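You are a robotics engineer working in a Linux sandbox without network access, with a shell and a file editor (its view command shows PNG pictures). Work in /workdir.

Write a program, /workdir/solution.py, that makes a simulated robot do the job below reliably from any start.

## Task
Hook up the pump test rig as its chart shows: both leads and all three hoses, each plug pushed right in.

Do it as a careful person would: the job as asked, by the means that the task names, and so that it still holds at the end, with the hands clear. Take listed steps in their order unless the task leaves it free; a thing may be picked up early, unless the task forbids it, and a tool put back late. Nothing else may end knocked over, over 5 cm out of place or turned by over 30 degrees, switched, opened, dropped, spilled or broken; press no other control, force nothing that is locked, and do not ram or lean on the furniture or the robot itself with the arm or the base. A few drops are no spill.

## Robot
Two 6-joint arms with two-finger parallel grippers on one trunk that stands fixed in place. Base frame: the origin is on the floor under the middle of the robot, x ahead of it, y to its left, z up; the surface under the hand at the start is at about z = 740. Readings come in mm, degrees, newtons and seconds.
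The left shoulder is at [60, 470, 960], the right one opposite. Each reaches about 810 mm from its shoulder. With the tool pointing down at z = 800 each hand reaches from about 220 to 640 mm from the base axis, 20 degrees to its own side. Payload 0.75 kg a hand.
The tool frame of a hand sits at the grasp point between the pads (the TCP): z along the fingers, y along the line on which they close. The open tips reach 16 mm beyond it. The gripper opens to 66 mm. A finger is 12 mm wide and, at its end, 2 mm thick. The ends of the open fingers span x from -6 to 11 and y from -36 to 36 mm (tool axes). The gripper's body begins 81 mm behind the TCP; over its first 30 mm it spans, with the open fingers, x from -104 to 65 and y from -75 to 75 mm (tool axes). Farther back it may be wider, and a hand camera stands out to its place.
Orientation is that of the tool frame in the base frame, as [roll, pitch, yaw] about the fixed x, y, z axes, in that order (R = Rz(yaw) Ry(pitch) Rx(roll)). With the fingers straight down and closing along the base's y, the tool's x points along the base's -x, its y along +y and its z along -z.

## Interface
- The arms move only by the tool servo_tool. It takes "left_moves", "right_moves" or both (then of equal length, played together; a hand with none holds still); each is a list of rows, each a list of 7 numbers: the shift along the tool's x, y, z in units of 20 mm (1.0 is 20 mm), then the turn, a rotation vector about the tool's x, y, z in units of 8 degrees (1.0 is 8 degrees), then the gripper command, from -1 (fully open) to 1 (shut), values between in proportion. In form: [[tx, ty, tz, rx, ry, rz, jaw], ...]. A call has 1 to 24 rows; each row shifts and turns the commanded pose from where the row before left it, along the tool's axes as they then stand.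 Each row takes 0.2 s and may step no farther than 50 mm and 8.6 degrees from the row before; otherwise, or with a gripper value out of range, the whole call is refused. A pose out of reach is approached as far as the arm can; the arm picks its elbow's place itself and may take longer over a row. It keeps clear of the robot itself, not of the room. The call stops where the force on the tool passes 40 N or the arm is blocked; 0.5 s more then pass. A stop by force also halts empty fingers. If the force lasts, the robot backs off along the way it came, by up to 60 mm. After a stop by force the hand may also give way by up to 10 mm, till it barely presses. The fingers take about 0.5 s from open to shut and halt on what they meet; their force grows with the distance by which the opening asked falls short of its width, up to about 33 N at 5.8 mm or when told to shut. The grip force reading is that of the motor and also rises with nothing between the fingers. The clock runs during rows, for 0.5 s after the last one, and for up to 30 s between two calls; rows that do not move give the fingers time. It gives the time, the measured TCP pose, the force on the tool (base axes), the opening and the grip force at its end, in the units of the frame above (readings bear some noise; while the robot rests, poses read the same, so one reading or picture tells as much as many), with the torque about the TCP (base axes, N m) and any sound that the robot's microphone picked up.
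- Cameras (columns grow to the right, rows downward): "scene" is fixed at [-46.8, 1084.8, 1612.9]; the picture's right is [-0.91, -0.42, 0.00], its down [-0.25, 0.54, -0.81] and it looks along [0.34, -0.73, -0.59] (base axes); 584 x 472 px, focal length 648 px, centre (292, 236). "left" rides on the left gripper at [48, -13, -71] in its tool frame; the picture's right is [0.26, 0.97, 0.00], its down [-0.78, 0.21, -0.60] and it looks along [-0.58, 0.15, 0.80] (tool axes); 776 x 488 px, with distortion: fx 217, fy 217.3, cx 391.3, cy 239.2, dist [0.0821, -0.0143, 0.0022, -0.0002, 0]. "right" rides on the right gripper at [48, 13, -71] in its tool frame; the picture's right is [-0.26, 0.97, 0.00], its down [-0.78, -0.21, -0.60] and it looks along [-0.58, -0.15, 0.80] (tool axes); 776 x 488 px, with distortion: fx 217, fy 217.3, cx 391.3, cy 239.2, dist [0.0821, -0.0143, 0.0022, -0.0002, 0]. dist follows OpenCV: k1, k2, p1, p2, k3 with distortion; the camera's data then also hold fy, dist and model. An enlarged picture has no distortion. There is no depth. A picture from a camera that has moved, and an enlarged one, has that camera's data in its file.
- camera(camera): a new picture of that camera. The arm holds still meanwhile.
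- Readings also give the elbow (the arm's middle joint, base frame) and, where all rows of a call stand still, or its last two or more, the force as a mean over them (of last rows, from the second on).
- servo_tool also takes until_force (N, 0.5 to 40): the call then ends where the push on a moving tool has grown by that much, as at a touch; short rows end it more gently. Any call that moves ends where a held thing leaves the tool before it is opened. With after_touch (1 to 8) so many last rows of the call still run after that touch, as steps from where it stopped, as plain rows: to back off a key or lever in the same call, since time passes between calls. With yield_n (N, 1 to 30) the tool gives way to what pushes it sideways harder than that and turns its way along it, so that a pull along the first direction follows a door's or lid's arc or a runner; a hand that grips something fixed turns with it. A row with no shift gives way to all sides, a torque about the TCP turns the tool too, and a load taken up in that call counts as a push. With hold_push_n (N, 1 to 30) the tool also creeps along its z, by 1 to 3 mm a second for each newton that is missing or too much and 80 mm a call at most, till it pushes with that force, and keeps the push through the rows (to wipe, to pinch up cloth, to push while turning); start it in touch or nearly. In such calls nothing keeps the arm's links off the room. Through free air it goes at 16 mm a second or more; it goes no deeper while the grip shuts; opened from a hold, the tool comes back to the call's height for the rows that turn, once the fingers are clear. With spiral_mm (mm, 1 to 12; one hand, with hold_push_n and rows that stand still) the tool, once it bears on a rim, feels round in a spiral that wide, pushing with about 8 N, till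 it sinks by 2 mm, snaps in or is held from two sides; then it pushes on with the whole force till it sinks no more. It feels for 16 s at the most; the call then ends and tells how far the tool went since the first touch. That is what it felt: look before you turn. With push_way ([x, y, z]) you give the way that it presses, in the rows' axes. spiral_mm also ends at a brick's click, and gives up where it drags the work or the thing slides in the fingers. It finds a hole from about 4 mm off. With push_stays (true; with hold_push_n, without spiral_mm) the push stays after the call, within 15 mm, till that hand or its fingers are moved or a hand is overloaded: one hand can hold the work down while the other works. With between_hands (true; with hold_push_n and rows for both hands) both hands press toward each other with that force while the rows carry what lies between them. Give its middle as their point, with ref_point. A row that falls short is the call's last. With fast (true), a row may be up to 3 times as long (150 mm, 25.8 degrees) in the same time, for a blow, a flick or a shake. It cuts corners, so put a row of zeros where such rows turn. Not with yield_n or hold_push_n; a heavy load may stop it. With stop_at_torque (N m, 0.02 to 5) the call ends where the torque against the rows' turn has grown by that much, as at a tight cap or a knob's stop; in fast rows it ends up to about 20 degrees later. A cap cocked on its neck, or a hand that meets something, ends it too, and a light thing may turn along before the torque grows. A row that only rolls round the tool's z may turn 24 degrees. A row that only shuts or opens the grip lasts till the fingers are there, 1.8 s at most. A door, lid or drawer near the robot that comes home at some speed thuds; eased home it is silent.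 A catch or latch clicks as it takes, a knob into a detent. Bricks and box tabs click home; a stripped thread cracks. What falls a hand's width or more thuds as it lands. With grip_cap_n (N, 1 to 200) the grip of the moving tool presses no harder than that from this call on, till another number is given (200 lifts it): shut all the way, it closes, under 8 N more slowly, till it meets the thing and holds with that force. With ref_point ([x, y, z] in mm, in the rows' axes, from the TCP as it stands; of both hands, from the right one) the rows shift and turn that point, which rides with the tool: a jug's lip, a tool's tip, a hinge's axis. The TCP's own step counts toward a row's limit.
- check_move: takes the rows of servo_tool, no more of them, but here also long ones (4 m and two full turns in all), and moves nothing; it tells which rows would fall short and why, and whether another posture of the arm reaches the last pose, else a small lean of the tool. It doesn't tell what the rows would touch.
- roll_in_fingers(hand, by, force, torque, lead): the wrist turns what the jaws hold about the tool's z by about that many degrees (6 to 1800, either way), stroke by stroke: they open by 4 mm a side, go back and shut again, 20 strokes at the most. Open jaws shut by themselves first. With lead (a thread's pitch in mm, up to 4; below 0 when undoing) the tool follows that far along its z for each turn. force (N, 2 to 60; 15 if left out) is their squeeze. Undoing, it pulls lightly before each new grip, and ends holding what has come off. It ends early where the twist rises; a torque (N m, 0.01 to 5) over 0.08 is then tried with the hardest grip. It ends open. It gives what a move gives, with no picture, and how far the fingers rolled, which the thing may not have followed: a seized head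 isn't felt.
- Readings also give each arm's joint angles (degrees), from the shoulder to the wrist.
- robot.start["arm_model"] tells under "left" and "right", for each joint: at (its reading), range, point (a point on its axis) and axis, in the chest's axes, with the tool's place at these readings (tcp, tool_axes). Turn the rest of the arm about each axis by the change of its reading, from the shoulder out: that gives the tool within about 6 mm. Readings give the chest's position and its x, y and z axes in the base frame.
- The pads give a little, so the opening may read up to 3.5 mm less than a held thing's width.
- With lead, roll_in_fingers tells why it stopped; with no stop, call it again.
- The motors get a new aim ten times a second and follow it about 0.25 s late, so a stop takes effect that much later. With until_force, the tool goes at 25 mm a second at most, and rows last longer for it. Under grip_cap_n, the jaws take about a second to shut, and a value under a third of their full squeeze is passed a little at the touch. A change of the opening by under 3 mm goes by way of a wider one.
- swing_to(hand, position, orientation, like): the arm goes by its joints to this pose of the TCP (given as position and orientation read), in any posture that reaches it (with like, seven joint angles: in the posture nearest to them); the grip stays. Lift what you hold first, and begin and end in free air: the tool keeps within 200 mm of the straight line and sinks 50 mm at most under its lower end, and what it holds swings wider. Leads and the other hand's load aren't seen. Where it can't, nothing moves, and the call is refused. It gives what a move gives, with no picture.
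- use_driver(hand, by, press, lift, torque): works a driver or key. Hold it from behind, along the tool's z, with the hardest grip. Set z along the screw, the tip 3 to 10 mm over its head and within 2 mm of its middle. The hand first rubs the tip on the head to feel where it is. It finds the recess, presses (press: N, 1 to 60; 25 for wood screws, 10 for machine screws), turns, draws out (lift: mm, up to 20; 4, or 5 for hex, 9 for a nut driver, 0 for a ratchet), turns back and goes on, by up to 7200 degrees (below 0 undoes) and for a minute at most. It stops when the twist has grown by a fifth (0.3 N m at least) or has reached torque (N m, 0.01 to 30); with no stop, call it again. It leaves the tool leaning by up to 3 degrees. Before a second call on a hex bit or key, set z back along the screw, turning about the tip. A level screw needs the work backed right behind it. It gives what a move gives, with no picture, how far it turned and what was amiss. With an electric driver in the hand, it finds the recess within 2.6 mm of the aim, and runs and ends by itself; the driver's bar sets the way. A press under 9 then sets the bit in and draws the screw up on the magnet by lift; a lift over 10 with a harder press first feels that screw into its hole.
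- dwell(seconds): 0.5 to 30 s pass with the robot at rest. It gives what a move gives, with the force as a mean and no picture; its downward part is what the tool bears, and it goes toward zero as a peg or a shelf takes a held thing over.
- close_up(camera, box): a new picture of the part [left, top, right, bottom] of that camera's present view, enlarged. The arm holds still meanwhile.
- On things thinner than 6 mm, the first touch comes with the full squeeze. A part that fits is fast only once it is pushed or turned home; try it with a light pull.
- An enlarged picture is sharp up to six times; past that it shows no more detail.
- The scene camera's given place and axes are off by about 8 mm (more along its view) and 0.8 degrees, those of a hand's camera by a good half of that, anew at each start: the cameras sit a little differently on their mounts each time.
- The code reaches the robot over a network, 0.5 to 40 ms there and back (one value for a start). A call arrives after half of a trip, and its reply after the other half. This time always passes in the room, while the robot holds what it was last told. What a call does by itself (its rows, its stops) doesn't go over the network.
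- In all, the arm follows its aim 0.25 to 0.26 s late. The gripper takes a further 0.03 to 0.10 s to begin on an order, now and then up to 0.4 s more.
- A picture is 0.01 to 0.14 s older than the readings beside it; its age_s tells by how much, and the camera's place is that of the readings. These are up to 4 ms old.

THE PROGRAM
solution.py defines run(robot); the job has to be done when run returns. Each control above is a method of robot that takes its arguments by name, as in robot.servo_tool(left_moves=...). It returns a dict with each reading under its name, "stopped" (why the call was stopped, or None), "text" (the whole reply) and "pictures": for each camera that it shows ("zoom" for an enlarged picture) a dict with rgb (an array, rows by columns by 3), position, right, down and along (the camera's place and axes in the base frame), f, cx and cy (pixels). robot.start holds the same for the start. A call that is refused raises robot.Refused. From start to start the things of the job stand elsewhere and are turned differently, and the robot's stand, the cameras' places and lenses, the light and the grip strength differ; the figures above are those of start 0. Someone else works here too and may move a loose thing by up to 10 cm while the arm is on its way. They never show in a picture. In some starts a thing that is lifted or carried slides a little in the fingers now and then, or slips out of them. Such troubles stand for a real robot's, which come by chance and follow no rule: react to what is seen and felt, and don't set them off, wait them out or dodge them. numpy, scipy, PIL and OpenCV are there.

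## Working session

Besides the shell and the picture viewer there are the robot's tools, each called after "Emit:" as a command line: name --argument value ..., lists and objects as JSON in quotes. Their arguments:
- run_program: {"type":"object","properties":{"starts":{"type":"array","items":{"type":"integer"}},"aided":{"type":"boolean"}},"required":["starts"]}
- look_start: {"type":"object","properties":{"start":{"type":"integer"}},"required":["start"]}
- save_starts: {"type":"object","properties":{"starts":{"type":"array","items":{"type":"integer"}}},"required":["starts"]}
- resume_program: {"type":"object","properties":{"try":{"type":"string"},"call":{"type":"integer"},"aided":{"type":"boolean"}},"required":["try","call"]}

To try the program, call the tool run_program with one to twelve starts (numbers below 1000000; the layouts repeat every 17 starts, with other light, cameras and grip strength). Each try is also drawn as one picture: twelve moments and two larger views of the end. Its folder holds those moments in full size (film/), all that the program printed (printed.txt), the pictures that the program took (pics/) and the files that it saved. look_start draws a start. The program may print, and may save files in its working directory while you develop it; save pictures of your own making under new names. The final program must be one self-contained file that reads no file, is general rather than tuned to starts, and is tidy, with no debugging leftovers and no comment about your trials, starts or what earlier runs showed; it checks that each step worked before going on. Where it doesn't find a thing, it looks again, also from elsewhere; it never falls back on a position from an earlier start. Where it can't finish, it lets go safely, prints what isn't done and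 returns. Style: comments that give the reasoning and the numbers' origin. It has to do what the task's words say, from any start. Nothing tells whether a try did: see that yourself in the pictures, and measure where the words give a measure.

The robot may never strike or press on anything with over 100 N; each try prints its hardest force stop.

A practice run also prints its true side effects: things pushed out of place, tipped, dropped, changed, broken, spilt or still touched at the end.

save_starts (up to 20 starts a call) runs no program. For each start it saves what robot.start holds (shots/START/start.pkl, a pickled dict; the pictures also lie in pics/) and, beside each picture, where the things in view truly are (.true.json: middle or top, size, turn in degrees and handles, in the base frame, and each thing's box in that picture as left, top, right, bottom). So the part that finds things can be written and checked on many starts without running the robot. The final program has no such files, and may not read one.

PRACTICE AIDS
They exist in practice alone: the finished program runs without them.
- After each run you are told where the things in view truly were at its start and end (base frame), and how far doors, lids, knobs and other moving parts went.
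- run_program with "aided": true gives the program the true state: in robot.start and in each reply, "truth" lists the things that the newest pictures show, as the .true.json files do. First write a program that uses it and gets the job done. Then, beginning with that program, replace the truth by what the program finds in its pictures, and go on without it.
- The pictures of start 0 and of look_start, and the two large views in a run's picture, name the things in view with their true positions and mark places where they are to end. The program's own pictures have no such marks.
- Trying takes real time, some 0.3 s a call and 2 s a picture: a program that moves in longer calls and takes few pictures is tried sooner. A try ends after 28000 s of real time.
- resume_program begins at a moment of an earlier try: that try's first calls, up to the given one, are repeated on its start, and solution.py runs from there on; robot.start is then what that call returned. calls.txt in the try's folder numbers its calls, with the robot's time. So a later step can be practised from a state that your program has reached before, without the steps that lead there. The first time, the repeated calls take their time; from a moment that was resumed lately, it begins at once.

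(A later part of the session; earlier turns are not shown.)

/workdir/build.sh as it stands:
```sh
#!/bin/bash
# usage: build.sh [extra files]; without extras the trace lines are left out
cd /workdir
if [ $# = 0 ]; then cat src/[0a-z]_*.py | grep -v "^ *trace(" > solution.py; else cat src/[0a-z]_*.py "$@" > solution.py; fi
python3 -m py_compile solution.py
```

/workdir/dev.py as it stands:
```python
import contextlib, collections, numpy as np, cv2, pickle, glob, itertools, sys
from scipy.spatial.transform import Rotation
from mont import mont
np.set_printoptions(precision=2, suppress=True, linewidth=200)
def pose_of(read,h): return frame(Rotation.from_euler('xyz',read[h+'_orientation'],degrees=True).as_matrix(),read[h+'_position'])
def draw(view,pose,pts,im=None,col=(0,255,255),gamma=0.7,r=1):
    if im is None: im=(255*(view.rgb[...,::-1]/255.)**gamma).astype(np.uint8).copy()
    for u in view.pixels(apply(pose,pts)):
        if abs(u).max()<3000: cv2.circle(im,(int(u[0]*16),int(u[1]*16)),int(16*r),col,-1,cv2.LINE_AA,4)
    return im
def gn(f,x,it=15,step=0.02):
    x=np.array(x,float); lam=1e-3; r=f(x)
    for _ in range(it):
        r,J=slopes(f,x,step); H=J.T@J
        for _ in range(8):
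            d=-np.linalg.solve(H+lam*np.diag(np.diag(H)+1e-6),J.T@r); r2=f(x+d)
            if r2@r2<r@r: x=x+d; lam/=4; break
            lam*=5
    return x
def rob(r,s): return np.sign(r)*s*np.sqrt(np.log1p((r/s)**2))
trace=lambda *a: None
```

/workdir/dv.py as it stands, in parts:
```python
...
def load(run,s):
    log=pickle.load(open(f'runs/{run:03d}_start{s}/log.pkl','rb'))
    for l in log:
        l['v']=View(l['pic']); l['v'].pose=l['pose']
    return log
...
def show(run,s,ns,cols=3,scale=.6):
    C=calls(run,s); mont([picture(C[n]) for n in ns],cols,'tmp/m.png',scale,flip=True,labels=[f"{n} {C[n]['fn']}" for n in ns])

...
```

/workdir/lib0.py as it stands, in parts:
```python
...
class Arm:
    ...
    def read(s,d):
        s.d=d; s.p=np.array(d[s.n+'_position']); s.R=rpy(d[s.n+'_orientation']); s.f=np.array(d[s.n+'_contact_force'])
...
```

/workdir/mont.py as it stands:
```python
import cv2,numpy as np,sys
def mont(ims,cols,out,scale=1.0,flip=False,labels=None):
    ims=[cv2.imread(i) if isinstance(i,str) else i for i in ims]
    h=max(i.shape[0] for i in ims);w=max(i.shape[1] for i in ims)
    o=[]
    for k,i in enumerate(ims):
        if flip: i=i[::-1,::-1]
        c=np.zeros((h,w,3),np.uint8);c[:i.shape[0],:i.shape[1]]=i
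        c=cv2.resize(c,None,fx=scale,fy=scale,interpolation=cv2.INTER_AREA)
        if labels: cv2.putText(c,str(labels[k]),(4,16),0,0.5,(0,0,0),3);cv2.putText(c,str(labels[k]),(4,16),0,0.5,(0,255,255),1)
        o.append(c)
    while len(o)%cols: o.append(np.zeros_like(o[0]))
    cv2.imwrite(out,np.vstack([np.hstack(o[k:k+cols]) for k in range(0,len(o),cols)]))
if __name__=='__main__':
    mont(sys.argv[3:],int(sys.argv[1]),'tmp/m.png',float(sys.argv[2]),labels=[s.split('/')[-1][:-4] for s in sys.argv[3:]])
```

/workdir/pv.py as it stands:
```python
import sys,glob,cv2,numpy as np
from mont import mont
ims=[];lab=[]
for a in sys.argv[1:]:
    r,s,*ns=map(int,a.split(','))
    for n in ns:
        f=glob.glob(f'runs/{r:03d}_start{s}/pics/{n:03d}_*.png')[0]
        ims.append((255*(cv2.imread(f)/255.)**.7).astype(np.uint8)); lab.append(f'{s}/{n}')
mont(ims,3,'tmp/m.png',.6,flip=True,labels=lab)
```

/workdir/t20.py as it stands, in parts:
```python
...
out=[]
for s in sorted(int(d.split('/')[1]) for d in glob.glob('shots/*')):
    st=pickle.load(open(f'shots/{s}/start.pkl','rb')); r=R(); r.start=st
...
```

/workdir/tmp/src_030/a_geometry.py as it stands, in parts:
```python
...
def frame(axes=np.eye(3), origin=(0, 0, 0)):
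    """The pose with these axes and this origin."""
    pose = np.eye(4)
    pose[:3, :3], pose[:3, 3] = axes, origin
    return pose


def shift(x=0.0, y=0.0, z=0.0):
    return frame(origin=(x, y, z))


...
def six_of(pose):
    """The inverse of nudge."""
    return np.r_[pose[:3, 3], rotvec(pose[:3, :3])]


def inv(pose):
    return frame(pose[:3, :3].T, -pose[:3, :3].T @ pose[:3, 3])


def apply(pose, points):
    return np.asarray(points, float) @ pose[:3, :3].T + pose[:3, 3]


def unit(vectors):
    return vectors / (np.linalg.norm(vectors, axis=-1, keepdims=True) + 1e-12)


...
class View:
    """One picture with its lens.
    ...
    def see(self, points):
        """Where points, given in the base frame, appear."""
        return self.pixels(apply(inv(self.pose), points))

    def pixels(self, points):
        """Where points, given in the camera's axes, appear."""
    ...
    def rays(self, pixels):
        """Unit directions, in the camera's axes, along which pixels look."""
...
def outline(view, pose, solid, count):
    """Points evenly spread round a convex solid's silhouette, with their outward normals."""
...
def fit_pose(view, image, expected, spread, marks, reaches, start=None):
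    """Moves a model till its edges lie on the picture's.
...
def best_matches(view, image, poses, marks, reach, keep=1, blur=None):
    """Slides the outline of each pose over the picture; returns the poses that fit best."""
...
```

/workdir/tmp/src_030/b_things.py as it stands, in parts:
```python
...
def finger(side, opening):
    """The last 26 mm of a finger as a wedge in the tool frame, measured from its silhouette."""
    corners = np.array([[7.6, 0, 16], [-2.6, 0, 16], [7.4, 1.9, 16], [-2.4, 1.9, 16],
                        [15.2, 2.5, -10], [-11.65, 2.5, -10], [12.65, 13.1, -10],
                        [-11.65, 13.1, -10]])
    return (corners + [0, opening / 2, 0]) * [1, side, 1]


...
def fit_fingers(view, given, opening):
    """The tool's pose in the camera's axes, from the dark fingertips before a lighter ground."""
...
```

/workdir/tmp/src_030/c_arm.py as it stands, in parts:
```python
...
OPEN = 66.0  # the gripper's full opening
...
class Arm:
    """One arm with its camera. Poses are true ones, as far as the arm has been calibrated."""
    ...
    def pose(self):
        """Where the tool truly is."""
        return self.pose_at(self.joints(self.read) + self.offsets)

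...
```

Emit:
run_program --starts '[4009,4010,4011,4012,4013,4014,4015,4016]'

```text
start 4009: the program ran to its end; ended at 723 s after 453 calls; force stops 0; side effects: none; picture: runs/031_start4009/film.png
truly, at the start (base frame, mm): red lead middle [357.0, 363.0, 743.0]; red power plug middle [481.0, 369.0, 748.0], turned -104.0 degrees; red power plug middle [464.0, 301.0, 748.0], turned -104.0 degrees; black lead middle [359.0, 166.0, 743.0]; black power plug middle [482.0, 184.0, 748.0], turned -98.0 degrees; black power plug middle [472.0, 115.0, 748.0], turned -98.0 degrees; blue hose middle [334.0, 66.0, 744.0]; blue hose plug middle [458.0, 49.0, 748.0], turned -114.0 degrees; blue hose plug middle [429.0, -15.0, 748.0], turned -114.0 degrees; yellow hose middle [290.0, -183.0, 744.0]; yellow hose plug middle [397.0, -109.0, 748.0], turned -66.0 degrees; yellow hose plug middle [412.0, -180.0, 748.0], turned -68.0 degrees; green hose middle [304.0, -299.0, 744.0]; green hose plug middle [421.0, -245.0, 748.0], turned -79.0 degrees; green hose plug middle [425.0, -315.0, 748.0], turned -80.0 degrees; cell pack middle [320.0, -405.0, 748.0], turned 0.0 degrees
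truly, at the end (base frame, mm): red lead middle [397.0, 294.0, 765.0]; red power plug middle [510.0, 368.0, 792.0], turned -90.0 degrees; red power plug middle [509.0, 218.0, 791.0], turned -90.0 degrees; black lead middle [400.0, 218.0, 767.0]; black power plug middle [510.0, 308.0, 792.0], turned -89.0 degrees; black power plug middle [510.0, 129.0, 792.0], turned -90.0 degrees; blue hose middle [397.0, 7.0, 766.0]; blue hose plug middle [512.0, 73.0, 792.0], turned -90.0 degrees; blue hose plug middle [512.0, -62.0, 792.0], turned -90.0 degrees; yellow hose middle [408.0, -101.0, 770.0]; yellow hose plug middle [512.0, 17.0, 792.0], turned -90.0 degrees; yellow hose plug middle [512.0, -220.0, 792.0], turned -90.0 degrees; green hose middle [398.0, -210.0, 767.0]; green hose plug middle [512.0, -132.0, 792.0], turned -90.0 degrees; green hose plug middle [512.0, -284.0, 792.0], turned -90.0 degrees; cell pack middle [320.0, -405.0, 748.0], turned 0.0 degrees
All ten plugs are seen right in.

start 4010: the program ran to its end; ended at 635 s after 415 calls; force stops 0; side effects: none; picture: runs/031_start4010/film.png
truly, at the start (base frame, mm): red lead middle [275.0, 313.0, 743.0]; red power plug middle [398.0, 300.0, 748.0], turned -112.0 degrees; red power plug middle [371.0, 235.0, 748.0], turned -112.0 degrees; black lead middle [390.0, 237.0, 743.0]; black power plug middle [499.0, 295.0, 748.0], turned -79.0 degrees; black power plug middle [513.0, 227.0, 748.0], turned -79.0 degrees; blue hose middle [349.0, 96.0, 744.0]; blue hose plug middle [473.0, 114.0, 748.0], turned -98.0 degrees; blue hose plug middle [463.0, 44.0, 748.0], turned -98.0 degrees; yellow hose middle [351.0, -86.0, 744.0]; yellow hose plug middle [468.0, -40.0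, 748.0], turned -85.0 degrees; yellow hose plug middle [474.0, -110.0, 748.0], turned -85.0 degrees; green hose middle [331.0, -186.0, 744.0]; green hose plug middle [456.0, -179.0, 748.0], turned -103.0 degrees; green hose plug middle [440.0, -247.0, 748.0], turned -103.0 degrees
truly, at the end (base frame, mm): red lead middle [448.0, 345.0, 766.0]; red power plug middle [560.0, 418.0, 792.0], turned -90.0 degrees; red power plug middle [560.0, 268.0, 792.0], turned -90.0 degrees; black lead middle [451.0, 266.0, 766.0]; black power plug middle [560.0, 358.0, 792.0], turned -89.0 degrees; black power plug middle [560.0, 179.0, 792.0], turned -90.0 degrees; blue hose middle [447.0, 56.0, 767.0]; blue hose plug middle [562.0, 123.0, 792.0], turned -90.0 degrees; blue hose plug middle [562.0, -12.0, 792.0], turned -90.0 degrees; yellow hose middle [458.0, -50.0, 770.0]; yellow hose plug middle [562.0, 67.0, 792.0], turned -89.0 degrees; yellow hose plug middle [562.0, -170.0, 792.0], turned -91.0 degrees; green hose middle [448.0, -159.0, 767.0]; green hose plug middle [562.0, -82.0, 792.0], turned -91.0 degrees; green hose plug middle [562.0, -234.0, 792.0], turned -90.0 degrees; brown spares box right front ear middle [330.0, -521.0, 741.0], turned to -0.0 degrees (shut 90.0, open 0.0)
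truly, parts that move: brown spares box right front ear turns from 90 (shut) to 0 (open) degrees: -0 at the start, -0 to -0 on the way, -0 at the end; brown spares box inner wall turns from 90 (shut) to 0 (open) degrees: -0 at the start, -0 to -0 on the way, -0 at the end
All ten plugs are seen right in.

start 4011: the program ran to its end; ended at 673 s after 416 calls; force stops 0; side effects: none; picture: runs/031_start4011/film.png
truly, at the start (base frame, mm): red lead middle [282.0, 330.0, 743.0]; red power plug middle [398.0, 374.0, 748.0], turned -85.0 degrees; red power plug middle [403.0, 304.0, 748.0], turned -86.0 degrees; black lead middle [295.0, 228.0, 743.0]; black power plug middle [417.0, 248.0, 748.0], turned -97.0 degrees; black power plug middle [409.0, 178.0, 748.0], turned -97.0 degrees; blue hose middle [268.0, 61.0, 746.0]; blue hose plug middle [390.0, 85.0, 748.0], turned -95.0 degrees; blue hose plug middle [385.0, 15.0, 748.0], turned -95.0 degrees; yellow hose middle [334.0, 7.0, 744.0]; yellow hose plug middle [459.0, 17.0, 748.0], turned -101.0 degrees; yellow hose plug middle [445.0, -51.0, 748.0], turned -101.0 degrees; green hose middle [283.0, -198.0, 744.0]; green hose plug middle [409.0, -191.0, 748.0], turned -103.0 degrees; green hose plug middle [393.0, -259.0, 748.0], turned -103.0 degrees; cell pack middle [320.0, -405.0, 748.0], turned 0.0 degrees
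truly, at the end (base frame, mm): red lead middle [398.0, 294.0, 766.0]; red power plug middle [510.0, 368.0, 792.0], turned -90.0 degrees; red power plug middle [510.0, 218.0, 792.0], turned -90.0 degrees; black lead middle [401.0, 217.0, 766.0]; black power plug middle [510.0, 308.0, 792.0], turned -90.0 degrees; black power plug middle [510.0, 129.0, 792.0], turned -90.0 degrees; blue hose middle [397.0, 4.0, 767.0]; blue hose plug middle [512.0, 73.0, 792.0], turned -90.0 degrees; blue hose plug middle [512.0, -62.0, 792.0], turned -90.0 degrees; yellow hose middle [408.0, -100.0, 770.0]; yellow hose plug middle [512.0, 17.0, 792.0], turned -90.0 degrees; yellow hose plug middle [512.0, -220.0, 792.0], turned -91.0 degrees; green hose middle [398.0, -209.0, 767.0]; green hose plug middle [512.0, -132.0, 792.0], turned -90.0 degrees; green hose plug middle [512.0, -284.0, 792.0], turned -90.0 degrees; cell pack middle [320.0, -405.0, 748.0], turned 0.0 degrees
truly, parts that move: brown spares box inner wall turns from 90 (shut) to 0 (open) degrees: -0 at the start, -0 to -0 on the way, -0 at the end
All ten plugs are seen right in.

start 4012: the program ran to its end; ended at 672 s after 420 calls; force stops 0; side effects: none; picture: runs/031_start4012/film.png
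truly, at the start (base frame, mm): red lead middle [328.0, 513.0, 743.0]; red power plug middle [443.0, 467.0, 748.0], turned -128.0 degrees; red power plug middle [399.0, 412.0, 748.0], turned -128.0 degrees; black lead middle [360.0, 279.0, 743.0]; black power plug middle [473.0, 328.0, 748.0], turned -83.0 degrees; black power plug middle [482.0, 259.0, 748.0], turned -83.0 degrees; blue hose middle [290.0, 243.0, 745.0]; blue hose plug middle [410.0, 205.0, 749.0], turned -123.0 degrees; blue hose plug middle [371.0, 148.0, 748.0], turned -124.0 degrees; yellow hose middle [338.0, 31.0, 744.0]; yellow hose plug middle [462.0, 47.0, 748.0], turned -99.0 degrees; yellow hose plug middle [452.0, -22.0, 748.0], turned -99.0 degrees; green hose middle [342.0, -143.0, 744.0]; green hose plug middle [444.0, -71.0, 748.0], turned -71.0 degrees; green hose plug middle [467.0, -137.0, 748.0], turned -71.0 degrees; cell pack middle [320.0, -305.0, 748.0], turned 0.0 degrees
truly, at the end (base frame, mm): red lead middle [398.0, 394.0, 767.0]; red power plug middle [510.0, 468.0, 792.0], turned -90.0 degrees; red power plug middle [510.0, 318.0, 792.0], turned -89.0 degrees; black lead middle [400.0, 317.0, 765.0]; black power plug middle [509.0, 408.0, 791.0], turned -88.0 degrees; black power plug middle [510.0, 229.0, 792.0], turned -90.0 degrees; blue hose middle [397.0, 104.0, 768.0]; blue hose plug middle [512.0, 173.0, 792.0], turned -90.0 degrees; blue hose plug middle [512.0, 38.0, 792.0], turned -90.0 degrees; yellow hose middle [408.0, -2.0, 770.0]; yellow hose plug middle [512.0, 117.0, 792.0], turned -90.0 degrees; yellow hose plug middle [512.0, -120.0, 792.0], turned -90.0 degrees; green hose middle [398.0, -110.0, 765.0]; green hose plug middle [512.0, -32.0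, 792.0], turned -90.0 degrees; green hose plug middle [512.0, -184.0, 791.0], turned -90.0 degrees; brown spares box right front ear middle [280.0, -471.0, 741.0], turned to -0.0 degrees (shut 90.0, open 0.0)
truly, parts that move: brown spares box right front ear turns from 90 (shut) to 0 (open) degrees: -0 at the start, -0 to -0 on the way, -0 at the end; brown spares box inner wall turns from 90 (shut) to 0 (open) degrees: -0 at the start, -0 to -0 on the way, -0 at the end; brown spares box wall top turns from 90 (shut) to 0 (open) degrees: -0 at the start, -0 to -0 on the way, -0 at the end
All ten plugs are seen right in.

start 4013: the program ran to its end; ended at 611 s after 411 calls; force stops 0; side effects: none; picture: runs/031_start4013/film.png
truly, at the start (base frame, mm): red lead middle [358.0, 455.0, 743.0]; red power plug middle [482.0, 451.0, 748.0], turned -108.0 degrees; red power plug middle [460.0, 384.0, 748.0], turned -108.0 degrees; black lead middle [353.0, 198.0, 743.0]; black power plug middle [434.0, 292.0, 748.0], turned -57.0 degrees; black power plug middle [472.0, 233.0, 748.0], turned -57.0 degrees; blue hose middle [397.0, 92.0, 744.0]; blue hose plug middle [508.0, 151.0, 748.0], turned -78.0 degrees; blue hose plug middle [522.0, 83.0, 748.0], turned -78.0 degrees; yellow hose middle [314.0, -34.0, 744.0]; yellow hose plug middle [439.0, -32.0, 748.0], turned -105.0 degrees; yellow hose plug middle [420.0, -100.0, 748.0], turned -105.0 degrees; green hose middle [333.0, -191.0, 744.0]; green hose plug middle [455.0, -163.0, 748.0], turned -93.0 degrees; green hose plug middle [451.0, -233.0, 748.0], turned -93.0 degrees
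truly, at the end (base frame, mm): red lead middle [448.0, 342.0, 767.0]; red power plug middle [560.0, 418.0, 792.0], turned -90.0 degrees; red power plug middle [560.0, 268.0, 792.0], turned -90.0 degrees; black lead middle [451.0, 269.0, 766.0]; black power plug middle [560.0, 358.0, 792.0], turned -90.0 degrees; black power plug middle [560.0, 179.0, 792.0], turned -90.0 degrees; blue hose middle [447.0, 56.0, 767.0]; blue hose plug middle [562.0, 123.0, 792.0], turned -90.0 degrees; blue hose plug middle [562.0, -12.0, 792.0], turned -91.0 degrees; yellow hose middle [458.0, -51.0, 771.0]; yellow hose plug middle [562.0, 67.0, 792.0], turned -89.0 degrees; yellow hose plug middle [562.0, -170.0, 792.0], turned -90.0 degrees; green hose middle [448.0, -158.0, 767.0]; green hose plug middle [562.0, -82.0, 792.0], turned -90.0 degrees; green hose plug middle [562.0, -234.0, 792.0], turned -90.0 degrees; brown spares box right front ear middle [330.0, -521.0, 741.0], turned to -0.0 degrees (shut 90.0, open 0.0)
truly, parts that move: brown spares box right front ear turns from 90 (shut) to 0 (open) degrees: -0 at the start, -0 to -0 on the way, -0 at the end
All ten plugs are seen right in.

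start 4014: the program ran to its end; ended at 686 s after 426 calls; force stops 0; side effects: none; picture: runs/031_start4014/film.png
truly, at the start (base frame, mm): red lead middle [330.0, 461.0, 743.0]; red power plug middle [451.0, 436.0, 748.0], turned -118.0 degrees; red power plug middle [418.0, 374.0, 748.0], turned -118.0 degrees; black lead middle [289.0, 297.0, 743.0]; black power plug middle [412.0, 302.0, 748.0], turned -104.0 degrees; black power plug middle [395.0, 234.0, 748.0], turned -104.0 degrees; blue hose middle [339.0, 193.0, 744.0]; blue hose plug middle [468.0, 210.0, 748.0], turned -110.0 degrees; blue hose plug middle [445.0, 145.0, 748.0], turned -110.0 degrees; yellow hose middle [295.0, -33.0, 744.0]; yellow hose plug middle [409.0, 19.0, 748.0], turned -82.0 degrees; yellow hose plug middle [419.0, -51.0, 748.0], turned -82.0 degrees; green hose middle [260.0, -170.0, 744.0]; green hose plug middle [345.0, -78.0, 748.0], turned -59.0 degrees; green hose plug middle [381.0, -137.0, 748.0], turned -59.0 degrees; cell pack middle [320.0, -305.0, 748.0], turned 0.0 degrees
truly, at the end (base frame, mm): red lead middle [398.0, 394.0, 766.0]; red power plug middle [509.0, 468.0, 792.0], turned -90.0 degrees; red power plug middle [510.0, 318.0, 792.0], turned -90.0 degrees; black lead middle [400.0, 320.0, 767.0]; black power plug middle [509.0, 409.0, 793.0], turned -92.0 degrees; black power plug middle [509.0, 229.0, 791.0], turned -90.0 degrees; blue hose middle [400.0, 87.0, 767.0]; blue hose plug middle [512.0, 173.0, 792.0], turned -90.0 degrees; blue hose plug middle [512.0, 38.0, 792.0], turned -90.0 degrees; yellow hose middle [409.0, -1.0, 767.0]; yellow hose plug middle [512.0, 117.0, 792.0], turned -90.0 degrees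; yellow hose plug middle [512.0, -120.0, 792.0], turned -90.0 degrees; green hose middle [398.0, -107.0, 767.0]; green hose plug middle [512.0, -32.0, 792.0], turned -90.0 degrees; green hose plug middle [512.0, -184.0, 792.0], turned -90.0 degrees; brown spares box right front ear middle [280.0, -471.0, 741.0], turned to -0.0 degrees (shut 90.0, open 0.0)
truly, parts that move: brown spares box right front ear turns from 90 (shut) to 0 (open) degrees: -0 at the start, -0 to -0 on the way, -0 at the end
All ten plugs are seen right in.

start 4015: the program ran to its end; ended at 1350 s after 808 calls; force stops 0; side effects: none; picture: runs/031_start4015/film.png
truly, at the start (base frame, mm): red lead middle [286.0, 348.0, 743.0]; red power plug middle [408.0, 326.0, 748.0], turned -117.0 degrees; red power plug middle [376.0, 264.0, 748.0], turned -117.0 degrees; black lead middle [271.0, 206.0, 743.0]; black power plug middle [395.0, 205.0, 748.0], turned -107.0 degrees; black power plug middle [374.0, 138.0, 748.0], turned -107.0 degrees; blue hose middle [299.0, 7.0, 744.0]; blue hose plug middle [423.0, 26.0, 748.0], turned -98.0 degrees; blue hose plug middle [413.0, -44.0, 748.0], turned -98.0 degrees; yellow hose middle [278.0, -232.0, 744.0]; yellow hose plug middle [348.0, -129.0, 748.0], turned -50.0 degrees; yellow hose plug middle [393.0, -183.0, 748.0], turned -50.0 degrees; green hose middle [269.0, -337.0, 744.0]; green hose plug middle [365.0, -256.0, 748.0], turned -66.0 degrees; green hose plug middle [394.0, -320.0, 748.0], turned -66.0 degrees; cell pack middle [270.0, -455.0, 748.0], turned 0.0 degrees
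truly, at the end (base frame, mm): red lead middle [347.0, 244.0, 766.0]; red power plug middle [459.0, 318.0, 792.0], turned -90.0 degrees; red power plug middle [459.0, 168.0, 791.0], turned -90.0 degrees; black lead middle [350.0, 168.0, 768.0]; black power plug middle [460.0, 258.0, 792.0], turned -91.0 degrees; black power plug middle [459.0, 79.0, 792.0], turned -90.0 degrees; blue hose middle [362.0, -87.0, 770.0]; blue hose plug middle [462.0, 23.0, 792.0], turned -90.0 degrees; blue hose plug middle [462.0, -112.0, 792.0], turned -89.0 degrees; yellow hose middle [361.0, -143.0, 768.0]; yellow hose plug middle [462.0, -33.0, 792.0], turned -90.0 degrees; yellow hose plug middle [462.0, -270.0, 792.0], turned -91.0 degrees; green hose middle [349.0, -260.0, 766.0]; green hose plug middle [462.0, -182.0, 792.0], turned -90.0 degrees; green hose plug middle [462.0, -334.0, 792.0], turned -90.0 degrees; cell pack middle [270.0, -455.0, 748.0], turned 0.0 degrees
truly, parts that move: brown spares box inner wall turns from 90 (shut) to 0 (open) degrees: -0 at the start, -0 to -0 on the way, -0 at the end
Setback with the black cable: the plug doesn't show clearly between the fingers
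Setback with the black cable: the plug doesn't show clearly between the fingers
Setback with the blue cable: the plug doesn't show clearly between the fingers
Setback with the blue cable: the plug doesn't show clearly between the fingers
Setback with the blue cable: the fingers don't get down beside the plug
Setback with the blue cable: the fingers don't get down beside the plug
Setback with the blue cable: the fingers don't get down beside the plug
Setback with the blue cable: the fingers don't get down beside the plug
Setback at PUMP OUT: the plug doesn't show where it was seen
Setback with the blue cable: the fingers don't get down beside the plug
Setback with the blue cable: the fingers don't get down beside the plug
All ten plugs are seen right in.

start 4016: the program ran to its end; ended at 753 s after 465 calls; force stops 0; side effects: none; picture: runs/031_start4016/film.png
truly, at the start (base frame, mm): red lead middle [274.0, 368.0, 744.0]; red power plug middle [381.0, 441.0, 748.0], turned -67.0 degrees; red power plug middle [391.0, 371.0, 748.0], turned -72.0 degrees; black lead middle [317.0, 285.0, 743.0]; black power plug middle [438.0, 304.0, 748.0], turned -96.0 degrees; black power plug middle [430.0, 234.0, 748.0], turned -98.0 degrees; blue hose middle [327.0, 182.0, 744.0]; blue hose plug middle [446.0, 138.0, 748.0], turned -128.0 degrees; blue hose plug middle [402.0, 84.0, 748.0], turned -128.0 degrees; yellow hose middle [294.0, -46.0, 744.0]; yellow hose plug middle [399.0, 23.0, 748.0], turned -72.0 degrees; yellow hose plug middle [420.0, -43.0, 748.0], turned -72.0 degrees; green hose middle [299.0, -246.0, 744.0]; green hose plug middle [379.0, -150.0, 748.0], turned -56.0 degrees; green hose plug middle [418.0, -208.0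, 748.0], turned -56.0 degrees; cell pack middle [320.0, -355.0, 748.0], turned 0.0 degrees
truly, at the end (base frame, mm): red lead middle [397.0, 345.0, 768.0]; red power plug middle [509.0, 418.0, 792.0], turned -90.0 degrees; red power plug middle [510.0, 268.0, 792.0], turned -89.0 degrees; black lead middle [400.0, 267.0, 766.0]; black power plug middle [510.0, 358.0, 792.0], turned -89.0 degrees; black power plug middle [510.0, 179.0, 792.0], turned -90.0 degrees; blue hose middle [397.0, 54.0, 767.0]; blue hose plug middle [512.0, 123.0, 792.0], turned -90.0 degrees; blue hose plug middle [512.0, -12.0, 792.0], turned -90.0 degrees; yellow hose middle [408.0, -52.0, 769.0]; yellow hose plug middle [512.0, 67.0, 791.0], turned -90.0 degrees; yellow hose plug middle [512.0, -170.0, 792.0], turned -90.0 degrees; green hose middle [398.0, -159.0, 766.0]; green hose plug middle [512.0, -82.0, 792.0], turned -90.0 degrees; green hose plug middle [512.0, -234.0, 792.0], turned -90.0 degrees; brown spares box right front ear middle [280.0, -521.0, 741.0], turned to -0.0 degrees (shut 90.0, open 0.0)
truly, parts that move: brown spares box right front ear turns from 90 (shut) to 0 (open) degrees: -0 at the start, -0 to -0 on the way, -0 at the end
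All ten plugs are seen right in.
```

```bash
cd /workdir && ls runs/031_start4015/pics | grep zoom.png | cut -c1-3 | tr '\n' ' '; echo; ls runs/031_start4015/pics | grep -v zoom | grep png | tr '\n' ' ' | sed 's/.png//g'
```

```text
005 021 023 026 055 068 070 071 100 110 112 113 144 153 154 183 191 194 196 197 231 248 257 268 277 290 298 299 333 341 354 363 364 393 402 403 432 440 441 471 480 481 509 511 513 515 517 519 521 523 528 530 532 534 543 552 553 584 598 608 610 612 614 616 618 620 624 626 628 630 635 648 657 675 677 679 686 688 690 692 694 696 698 700 704 706 708 710 715 725 739 747 748 777 779 781 783 785 787 789 793 795 798 800 804 813 815 816 845 847 849 851 853 855 859 861 863 865 
000_left 000_right 000_scene 008_right 010_right 013_right 015_right 028_left 031_left 033_left 036_left 039_left 042_left 047_right 051_left 098_left 140_left 142_left 180_left 238_left 241_left 243_left 245_left 266_left 284_left 327_right 351_right 391_right 430_right 469_right 537_left 539_left 541_left 580_left 596_right 633_right 646_right 712_right 723_right 737_right 802_right 
```

Emit:
save_starts --starts '[4015]'

```text
shots/4015: start.pkl, pics/000_scene.true.json, pics/000_right.true.json, pics/000_left.true.json
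```

View /workdir/runs/031_start4015/film.png

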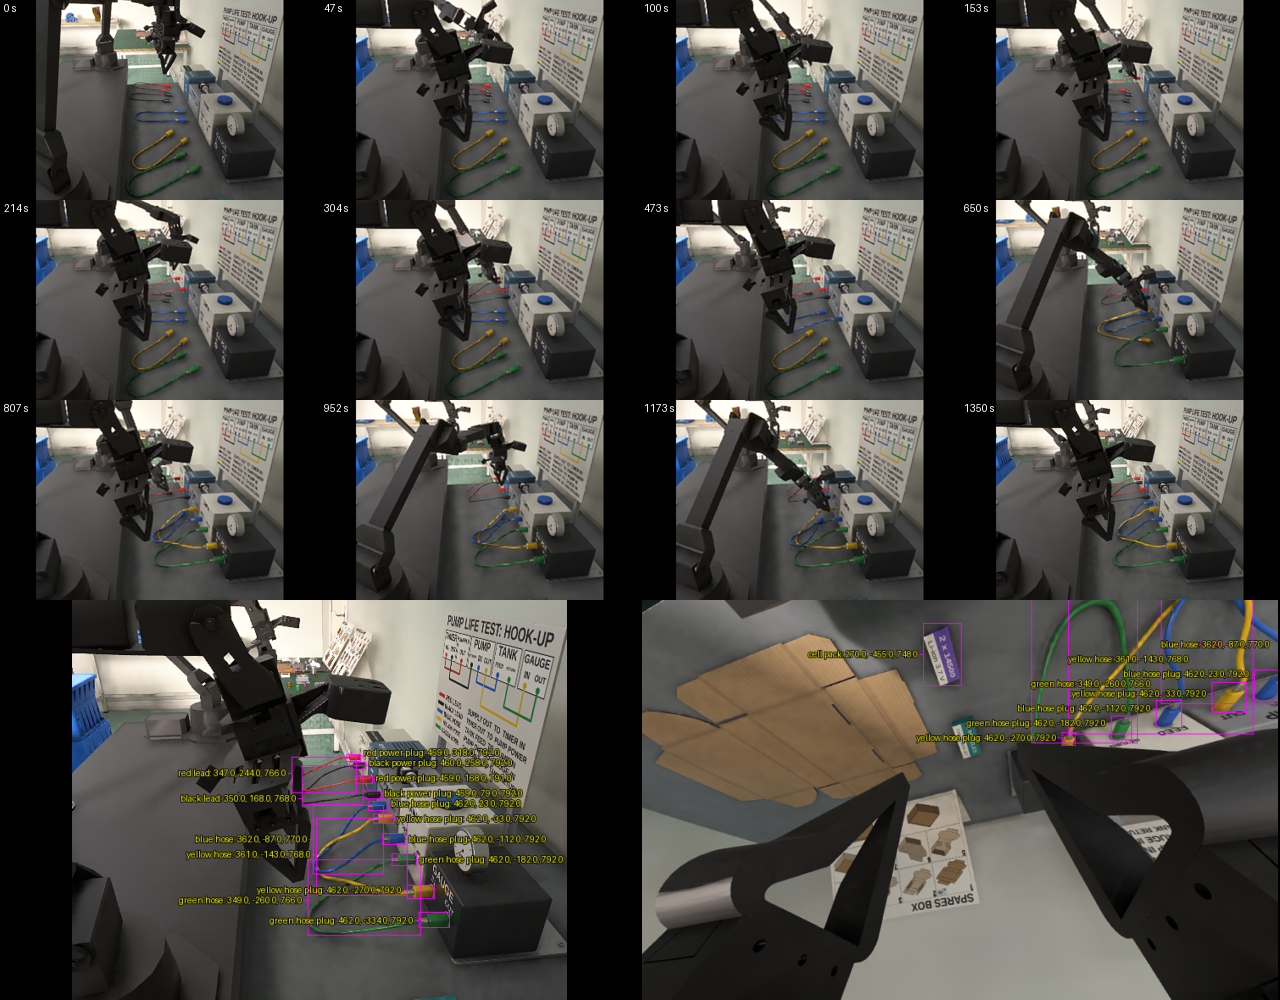

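```bash
cd /workdir && python3 pv.py 31,4015,5,21,23,26,68,70,248,257,277 && sed -i 's/^k=np.abs.*/k=out[:,0]==4015/' t20.py && sed -i "s/glob.glob('shots\/\*')/['shots\/4015','shots\/2013','shots\/13','shots\/3']/" t20.py && OMP_NUM_THREADS=1 python3 t20.py
```

```text
[2.56 5.88 1.35 0.24 2.12 3.28 2.95 0.03 4.06 2.95]
[-4.45 -1.18  2.07  0.81 -1.82 -1.88 -3.    0.92 86.   94.25]
[[  13.     -6.1    -7.2    -0.1     0.98   -2.     -7.2     0.9     0.92   80.     93.  ]
 [2013.     -6.5    -5.8     2.      0.89   -5.2    -1.7    -1.9     0.96   85.     91.  ]
 [4015.     -5.1     0.7     3.1     0.4     0.3     1.5    -7.2     0.87   88.     94.  ]]
[[  13.     -6.1    -7.2    -0.1     0.98   -2.     -7.2     0.9     0.92   80.     93.  ]
 [2013.     -6.5    -5.8     2.      0.89   -5.2    -1.7    -1.9     0.96   85.     91.  ]
 [4015.     -5.1     0.7     3.1     0.4     0.3     1.5    -7.2     0.87   88.     94.  ]
 [   3.     -0.1     7.6     3.3     0.99   -0.4    -0.1    -3.8     0.93   91.     99.  ]
 [2013.     -6.5    -5.8     2.      0.89   -5.2    -1.7    -1.9     0.96   85.     91.  ]
 [4015.     -5.1     0.7     3.1     0.4     0.3     1.5    -7.2     0.87   88.     94.  ]
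 [   3.     -0.1     7.6     3.3     0.99   -0.4    -0.1    -3.8     0.93   91.     99.  ]]
```

View /workdir/tmp/m.png

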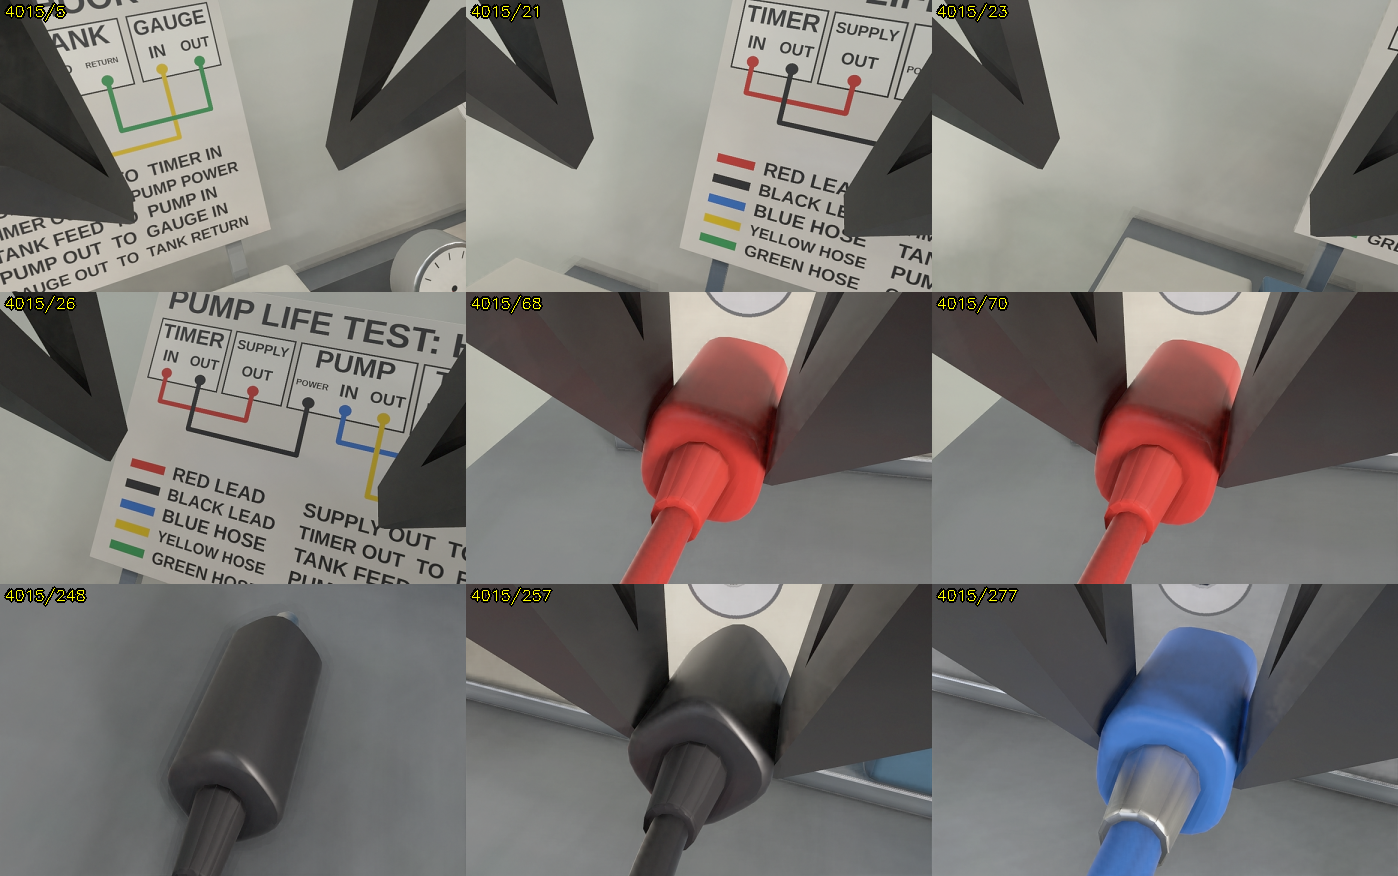

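```bash
cd /workdir && cat > t21.py <<'E'
exec(open('dv.py').read())
import json
from PIL import Image
class R: pass
def pic(r,s,n):
    f=glob.glob(f'runs/{r:03d}_start{s}/pics/{n:03d}_*.png')[0]
    d=json.load(open(f[:-4]+'.json')); d['rgb']=np.array(Image.open(f).convert('RGB')); return View(d)
def tool_in(zv,a):
    # the zoom looks at its box's middle; its axes in the wide camera's
    w=View(a.robot.start['pictures'][a.name]); w.pose=a.pose@a.mount
    half=np.array([160,160*w.size[1]/w.size[0]]); mid=np.clip(w.see(apply(a.pose,[0,0,5])),half,w.size-half)
    z=w.rays(mid); x=unit(np.cross([0,1,0],z)); ax=np.stack([x,np.cross(z,x),z],1)
    return inv(a.given_mount@frame(ax))
if __name__=='__main__':
    r=R(); r.start=pickle.load(open('shots/4015/start.pkl','rb')); a=Arm(r,'left')
    ims=[];lab=[]
    for n in (21,23,26):
        v=pic(31,4015,n); given=tool_in(v,a)
        t,sup=fit_fingers(v,given,OPEN); print(n,sup,inv(t)[:3,3]-a.given_mount[:3,3])
        def marks(pose):
            both = [outline(v, pose, finger(side, OPEN), 120) for side in (1, -1)]
            points, normals = (np.vstack(part) for part in zip(*both))
            return points[points[:, 2] > -9], normals[points[:, 2] > -9]
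        best=[]
        for d in itertools.product((-14,-7,0,7,14),(-7,0,7),(-14,-7,0,7,14)):
            g=given@shift(*d); st,=best_matches(v,-v.grey,[g],marks,30)
            best.append(fit_pose(v,-v.grey,given,[6,6,6,.5,.5,.5],marks,[20,12,8,5,3],st))
        t2,s2=max(best,key=lambda f:f[1]); print('   best',s2,inv(t2)[:3,3]-a.given_mount[:3,3],six_of(inv(given)@t2),(t2-given)[:3,3], v.pixels(t2[:3,3])-v.pixels(given[:3,3]))
        im=draw(v,given,marks(given)[0],col=(255,0,0),r=1.5); im=draw(v,t,marks(t)[0],im,col=(0,0,255),r=1.5); im=draw(v,t2,marks(t2)[0],im,col=(0,255,0),r=1.5)
        ims.append(im); lab.append(str(n))
    mont(ims,3,'tmp/m.png',.6,flip=True,labels=lab)
E
OMP_NUM_THREADS=1 python3 t21.py
```

```text
21 0.4160495 [-11.47   2.96   6.21]
   best 0.3996158 [-10.09   1.52   3.62] [10.22 -1.44 -3.56 -0.15  0.14  0.15] [ 1.34 -6.63 -8.58] [  9.19 -43.54]
23 0.253781 [-8.84 -0.06  0.7 ]
   best 0.37399027 [-12.99   5.57  11.43] [ 13.19  -5.53 -11.32   0.01   0.18  -0.08] [ -1.75  -5.66 -17.25] [-13.45 -39.46]
26 0.39660272 [-11.42   2.98   6.2 ]
   best 0.41134948 [-11.74   3.01   6.12] [11.75 -2.93 -6.13 -0.27  0.07  0.38] [  0.32  -6.77 -11.76] [  2.35 -45.72]
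```

View /workdir/tmp/m.png

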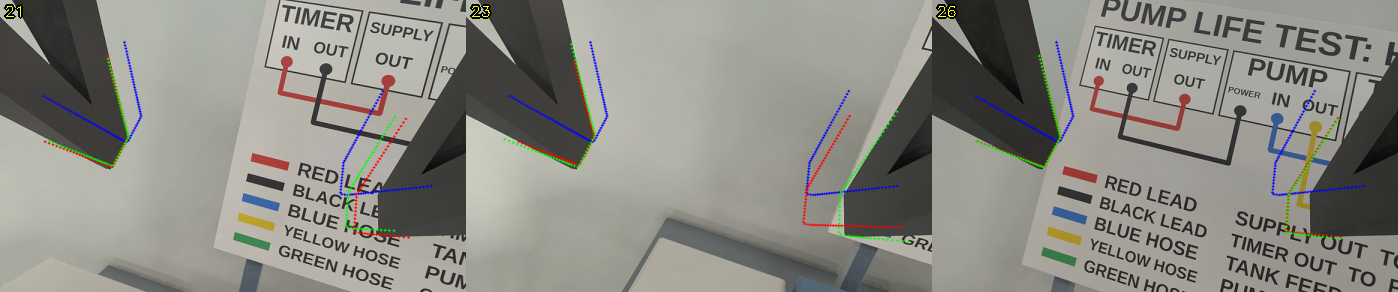

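```bash
cd /workdir && ./build.sh x_dev.py
```

```text
(no output)
```

Emit:
run_program --starts '[4015]'

```text
start 4015: the program ran to its end; ended at 1151 s after 679 calls; force stops 0; side effects: none; picture: runs/033_start4015/film.png
truly, at the start (base frame, mm): red lead middle [286.0, 348.0, 743.0]; red power plug middle [408.0, 326.0, 748.0], turned -117.0 degrees; red power plug middle [376.0, 264.0, 748.0], turned -117.0 degrees; black lead middle [271.0, 206.0, 743.0]; black power plug middle [395.0, 205.0, 748.0], turned -107.0 degrees; black power plug middle [374.0, 138.0, 748.0], turned -107.0 degrees; blue hose middle [299.0, 7.0, 744.0]; blue hose plug middle [423.0, 26.0, 748.0], turned -98.0 degrees; blue hose plug middle [413.0, -44.0, 748.0], turned -98.0 degrees; yellow hose middle [278.0, -232.0, 744.0]; yellow hose plug middle [348.0, -129.0, 748.0], turned -50.0 degrees; yellow hose plug middle [393.0, -183.0, 748.0], turned -50.0 degrees; green hose middle [269.0, -337.0, 744.0]; green hose plug middle [365.0, -256.0, 748.0], turned -66.0 degrees; green hose plug middle [394.0, -320.0, 748.0], turned -66.0 degrees; cell pack middle [270.0, -455.0, 748.0], turned 0.0 degrees
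truly, at the end (base frame, mm): red lead middle [347.0, 244.0, 767.0]; red power plug middle [459.0, 318.0, 792.0], turned -90.0 degrees; red power plug middle [460.0, 168.0, 792.0], turned -90.0 degrees; black lead middle [351.0, 168.0, 767.0]; black power plug middle [459.0, 258.0, 793.0], turned -91.0 degrees; black power plug middle [460.0, 79.0, 792.0], turned -90.0 degrees; blue hose middle [347.0, -47.0, 766.0]; blue hose plug middle [462.0, 23.0, 792.0], turned -90.0 degrees; blue hose plug middle [462.0, -112.0, 792.0], turned -90.0 degrees; yellow hose middle [363.0, -159.0, 765.0]; yellow hose plug middle [462.0, -33.0, 791.0], turned -90.0 degrees; yellow hose plug middle [462.0, -270.0, 792.0], turned -90.0 degrees; green hose middle [348.0, -261.0, 766.0]; green hose plug middle [462.0, -182.0, 792.0], turned -89.0 degrees; green hose plug middle [462.0, -334.0, 792.0], turned -90.0 degrees; cell pack middle [270.0, -455.0, 748.0], turned 0.0 degrees
truly, parts that move: brown spares box inner wall turns from 90 (shut) to 0 (open) degrees: -0 at the start, -0 to -0 on the way, -0 at the end
All ten plugs are seen right in. missed 0 relay 0 door 8 press 2 stops 0 heard [] calls 679 ["with the blue cable: the plug doesn't show clearly between the fingers", "with the blue cable: the plug doesn't show clearly between the fingers", "with the blue cable: the fingers don't get down beside the plug", "with the blue cable: the fingers don't get down beside the plug", "with the blue cable: the fingers don't get down beside the plug", "with the blue cable: the fingers don't get down beside the plug", "with the blue cable: the fingers don't get down beside the plug"]
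```

```bash
cd /workdir && grep -v "^    [ap] \|inspect" runs/033_start4015/log.txt | sed -n '/== blue/,$p' | sed 's/\[[0-9]* t=[0-9]* c=[0-9]*\]\(\[[0-9]* t=[0-9]* c=[0-9]*\]\)/\1/g; s/\[[0-9]* t=[0-9]* c=[0-9]*\]\(\[[0-9]* t=[0-9]* c=[0-9]*\]\)/\1/g' | cut -c1-150 | grep -v "held\|socket\| grip" | sed -n '1,200p' | awk '/== (yellow|green)/{skip=1} /== blue|blue \[|PRESS/{skip=0} !skip'
```

```text
== blue PUMP IN 12.0 left 0 30 0 
[44 t=328 c=193] refit 1.0 [-0.7  0.1 -0.9 -0.  -0.4 -0.5] 747.0
 off [ 2.1 -1.2  1.1] [-1.8  3.8  2.5]
Setback with the blue cable: the plug doesn't show clearly between the fingers
[46 t=351 c=208]blue [(0.88, array([ -46., -123.,  -45.]), -7), (0.88, array([-35., -59., -45.]), -9)]
== blue TANK FEED 12.0 right 0 30 0 
[47 t=365 c=213] refit 1.0 [-0.5 -1.3  1.6  0.   0.4 -0.3] 747.3
 off [0.3 0.4 1.7] [-2.  -3.2  1.9]
[50 t=406 c=249]blue [(0.87, array([-34., -56., -44.]), 11)]
== blue PUMP IN 12.0 left 0 30 0 
[51 t=421 c=254] refit 1.0 [ 1.2  1.1 -1.6  0.  -0.3  0. ] 747.2
 off [ 1.4  1.1 -0.7] [-1.6  4.8  1.6]
Setback with the blue cable: the plug doesn't show clearly between the fingers
[53 t=451 c=271]green [(0.87, array([ -97., -330.,  -44.]), 24), (0.87, array([ -69., -394.,  -44.]), 24)]
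[91 t=722 c=444]blue [(0.88, array([-40., -61., -44.]), 53)]
== blue PUMP IN 5.5 right -20 30 10 
[92 t=726 c=446] refit 1.0 [ 0.2  0.8  1.7  0.   1.5 -0.7] 748.8
 off [ 5.   3.3 10.2] [-2.9 -1.9 10.9]
 off [4.1 2.8 7.1] [ 0.2  0.1 13.1]
 off [4.1 2.2 5.3] [-1.6  2.2 14.5]
 off [3.6 2.1 4.6] [ 2.3  5.2 15. ]
 off [2.3 1.3 3.1] [ 2.6  6.2 16.6]
Setback with the blue cable: the fingers don't get down beside the plug
[93 t=743 c=458]blue [(0.88, array([-50., -76., -44.]), 60)]
== blue PUMP IN 3.5 right -20 25 10 
[94 t=748 c=460] refit 1.0 [ 0.8  1.   1.9 -0.   0.6 -0.6] 748.8
 DOOR 10 [-50.9 -74.9] off [ 3.8  5.2 12.8] [-5.9 -1.7 11.3]
 off [4.2 5.1 9.8] [-4.4  0.7 15. ]
 off [4.3 4.6 8. ] [-5.8  1.7 19.1]
Setback with the blue cable: the fingers don't get down beside the plug
[117 t=816 c=495]blue [(0.87, array([-49., -88., -45.]), 54)]
== blue PUMP IN 3.6 right 0 30 0 
[121 t=822 c=497] refit 0.73 [ 0.8  1.1  2.9 -0.  -1.2 -0.4] 749.0
 DOOR 30 [-49.7 -87.1] off [ 4.2 11.9 14.8] [-18.1 -12.2  20.4]
Setback with the blue cable: the fingers don't get down beside the plug
[122 t=842 c=505]blue [(0.87, array([-49., -95., -45.]), 52)]
== blue PUMP IN 5.9 right -10 25 10 
[123 t=847 c=507] refit 1.0 [0.6 1.6 2.8 0.  0.2 0.2] 748.6
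 DOOR 30 [-50.  -93.9] off [ 1.7 13.5 14.6] [-12.9  -4.7  17.8]
Setback with the blue cable: the fingers don't get down beside the plug
== PRESS yellow PUMP OUT 12.0 right 30 0
[124 t=861 c=515] refit 1.0 [ 2.6  0.1 -0.1 -0.   0.8  1.4] 790.7
 off [ 0.6 -1.5 -0.2] [1.5 0.2 1.8]
[147 t=934 c=556]blue [(0.87, array([ -41., -102.,  -44.]), 49)]
== blue PUMP IN 3.8 right -20 30 10 
[148 t=939 c=558] refit 1.0 [ 0.2  1.5  2.6 -0.   0.7 -1. ] 748.9
 DOOR 30 [ -41.5 -101.3] off [-2.1 17.5 15. ] [-6.7  3.1 11.4]
 off [-1.3 16.5 14.5] [-14.9   2.1  23.8]
Setback with the blue cable: the fingers don't get down beside the plug
[152 t=970 c=574][153 t=973 c=576]blue [(0.69, array([ -32., -125.,  -44.]), 34)]
== blue PUMP IN 5.3 right 0 30 0 
[157 t=983 c=579] refit 0.77 [-3.   1.6  1.3  0.  -0.3  0.3] 748.4
 DOOR -20 [ -35.5 -125.7] off [ 6.5 -1.8 10.3] [ 1.2 -4.7  7. ]
 off [ 5.6 -0.9  6.3] [ 5.7 -2.2 10.9]
 off [ 0.8 -0.2 -1.1] [ 4.2  0.9 10.6]
== PRESS yellow PUMP OUT 12.0 right 30 0
[180 t=1083 c=640] refit 1.0 [ 1.9  0.4 -0.3 -0.  -0.1 -0.6] 790.4
 off [ 0.7 -0.2 -0.1] [0.  0.1 1.7]
All ten plugs are seen right in.
```

```bash
cd /workdir && cat > t22.py <<'E'
exec(open('dv.py').read())
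show(33,4015,[91,92,93,94,117,121,123,148,157],cols=3,scale=.6)
E
OMP_NUM_THREADS=1 python3 t22.py
```

```text
(no output)
```

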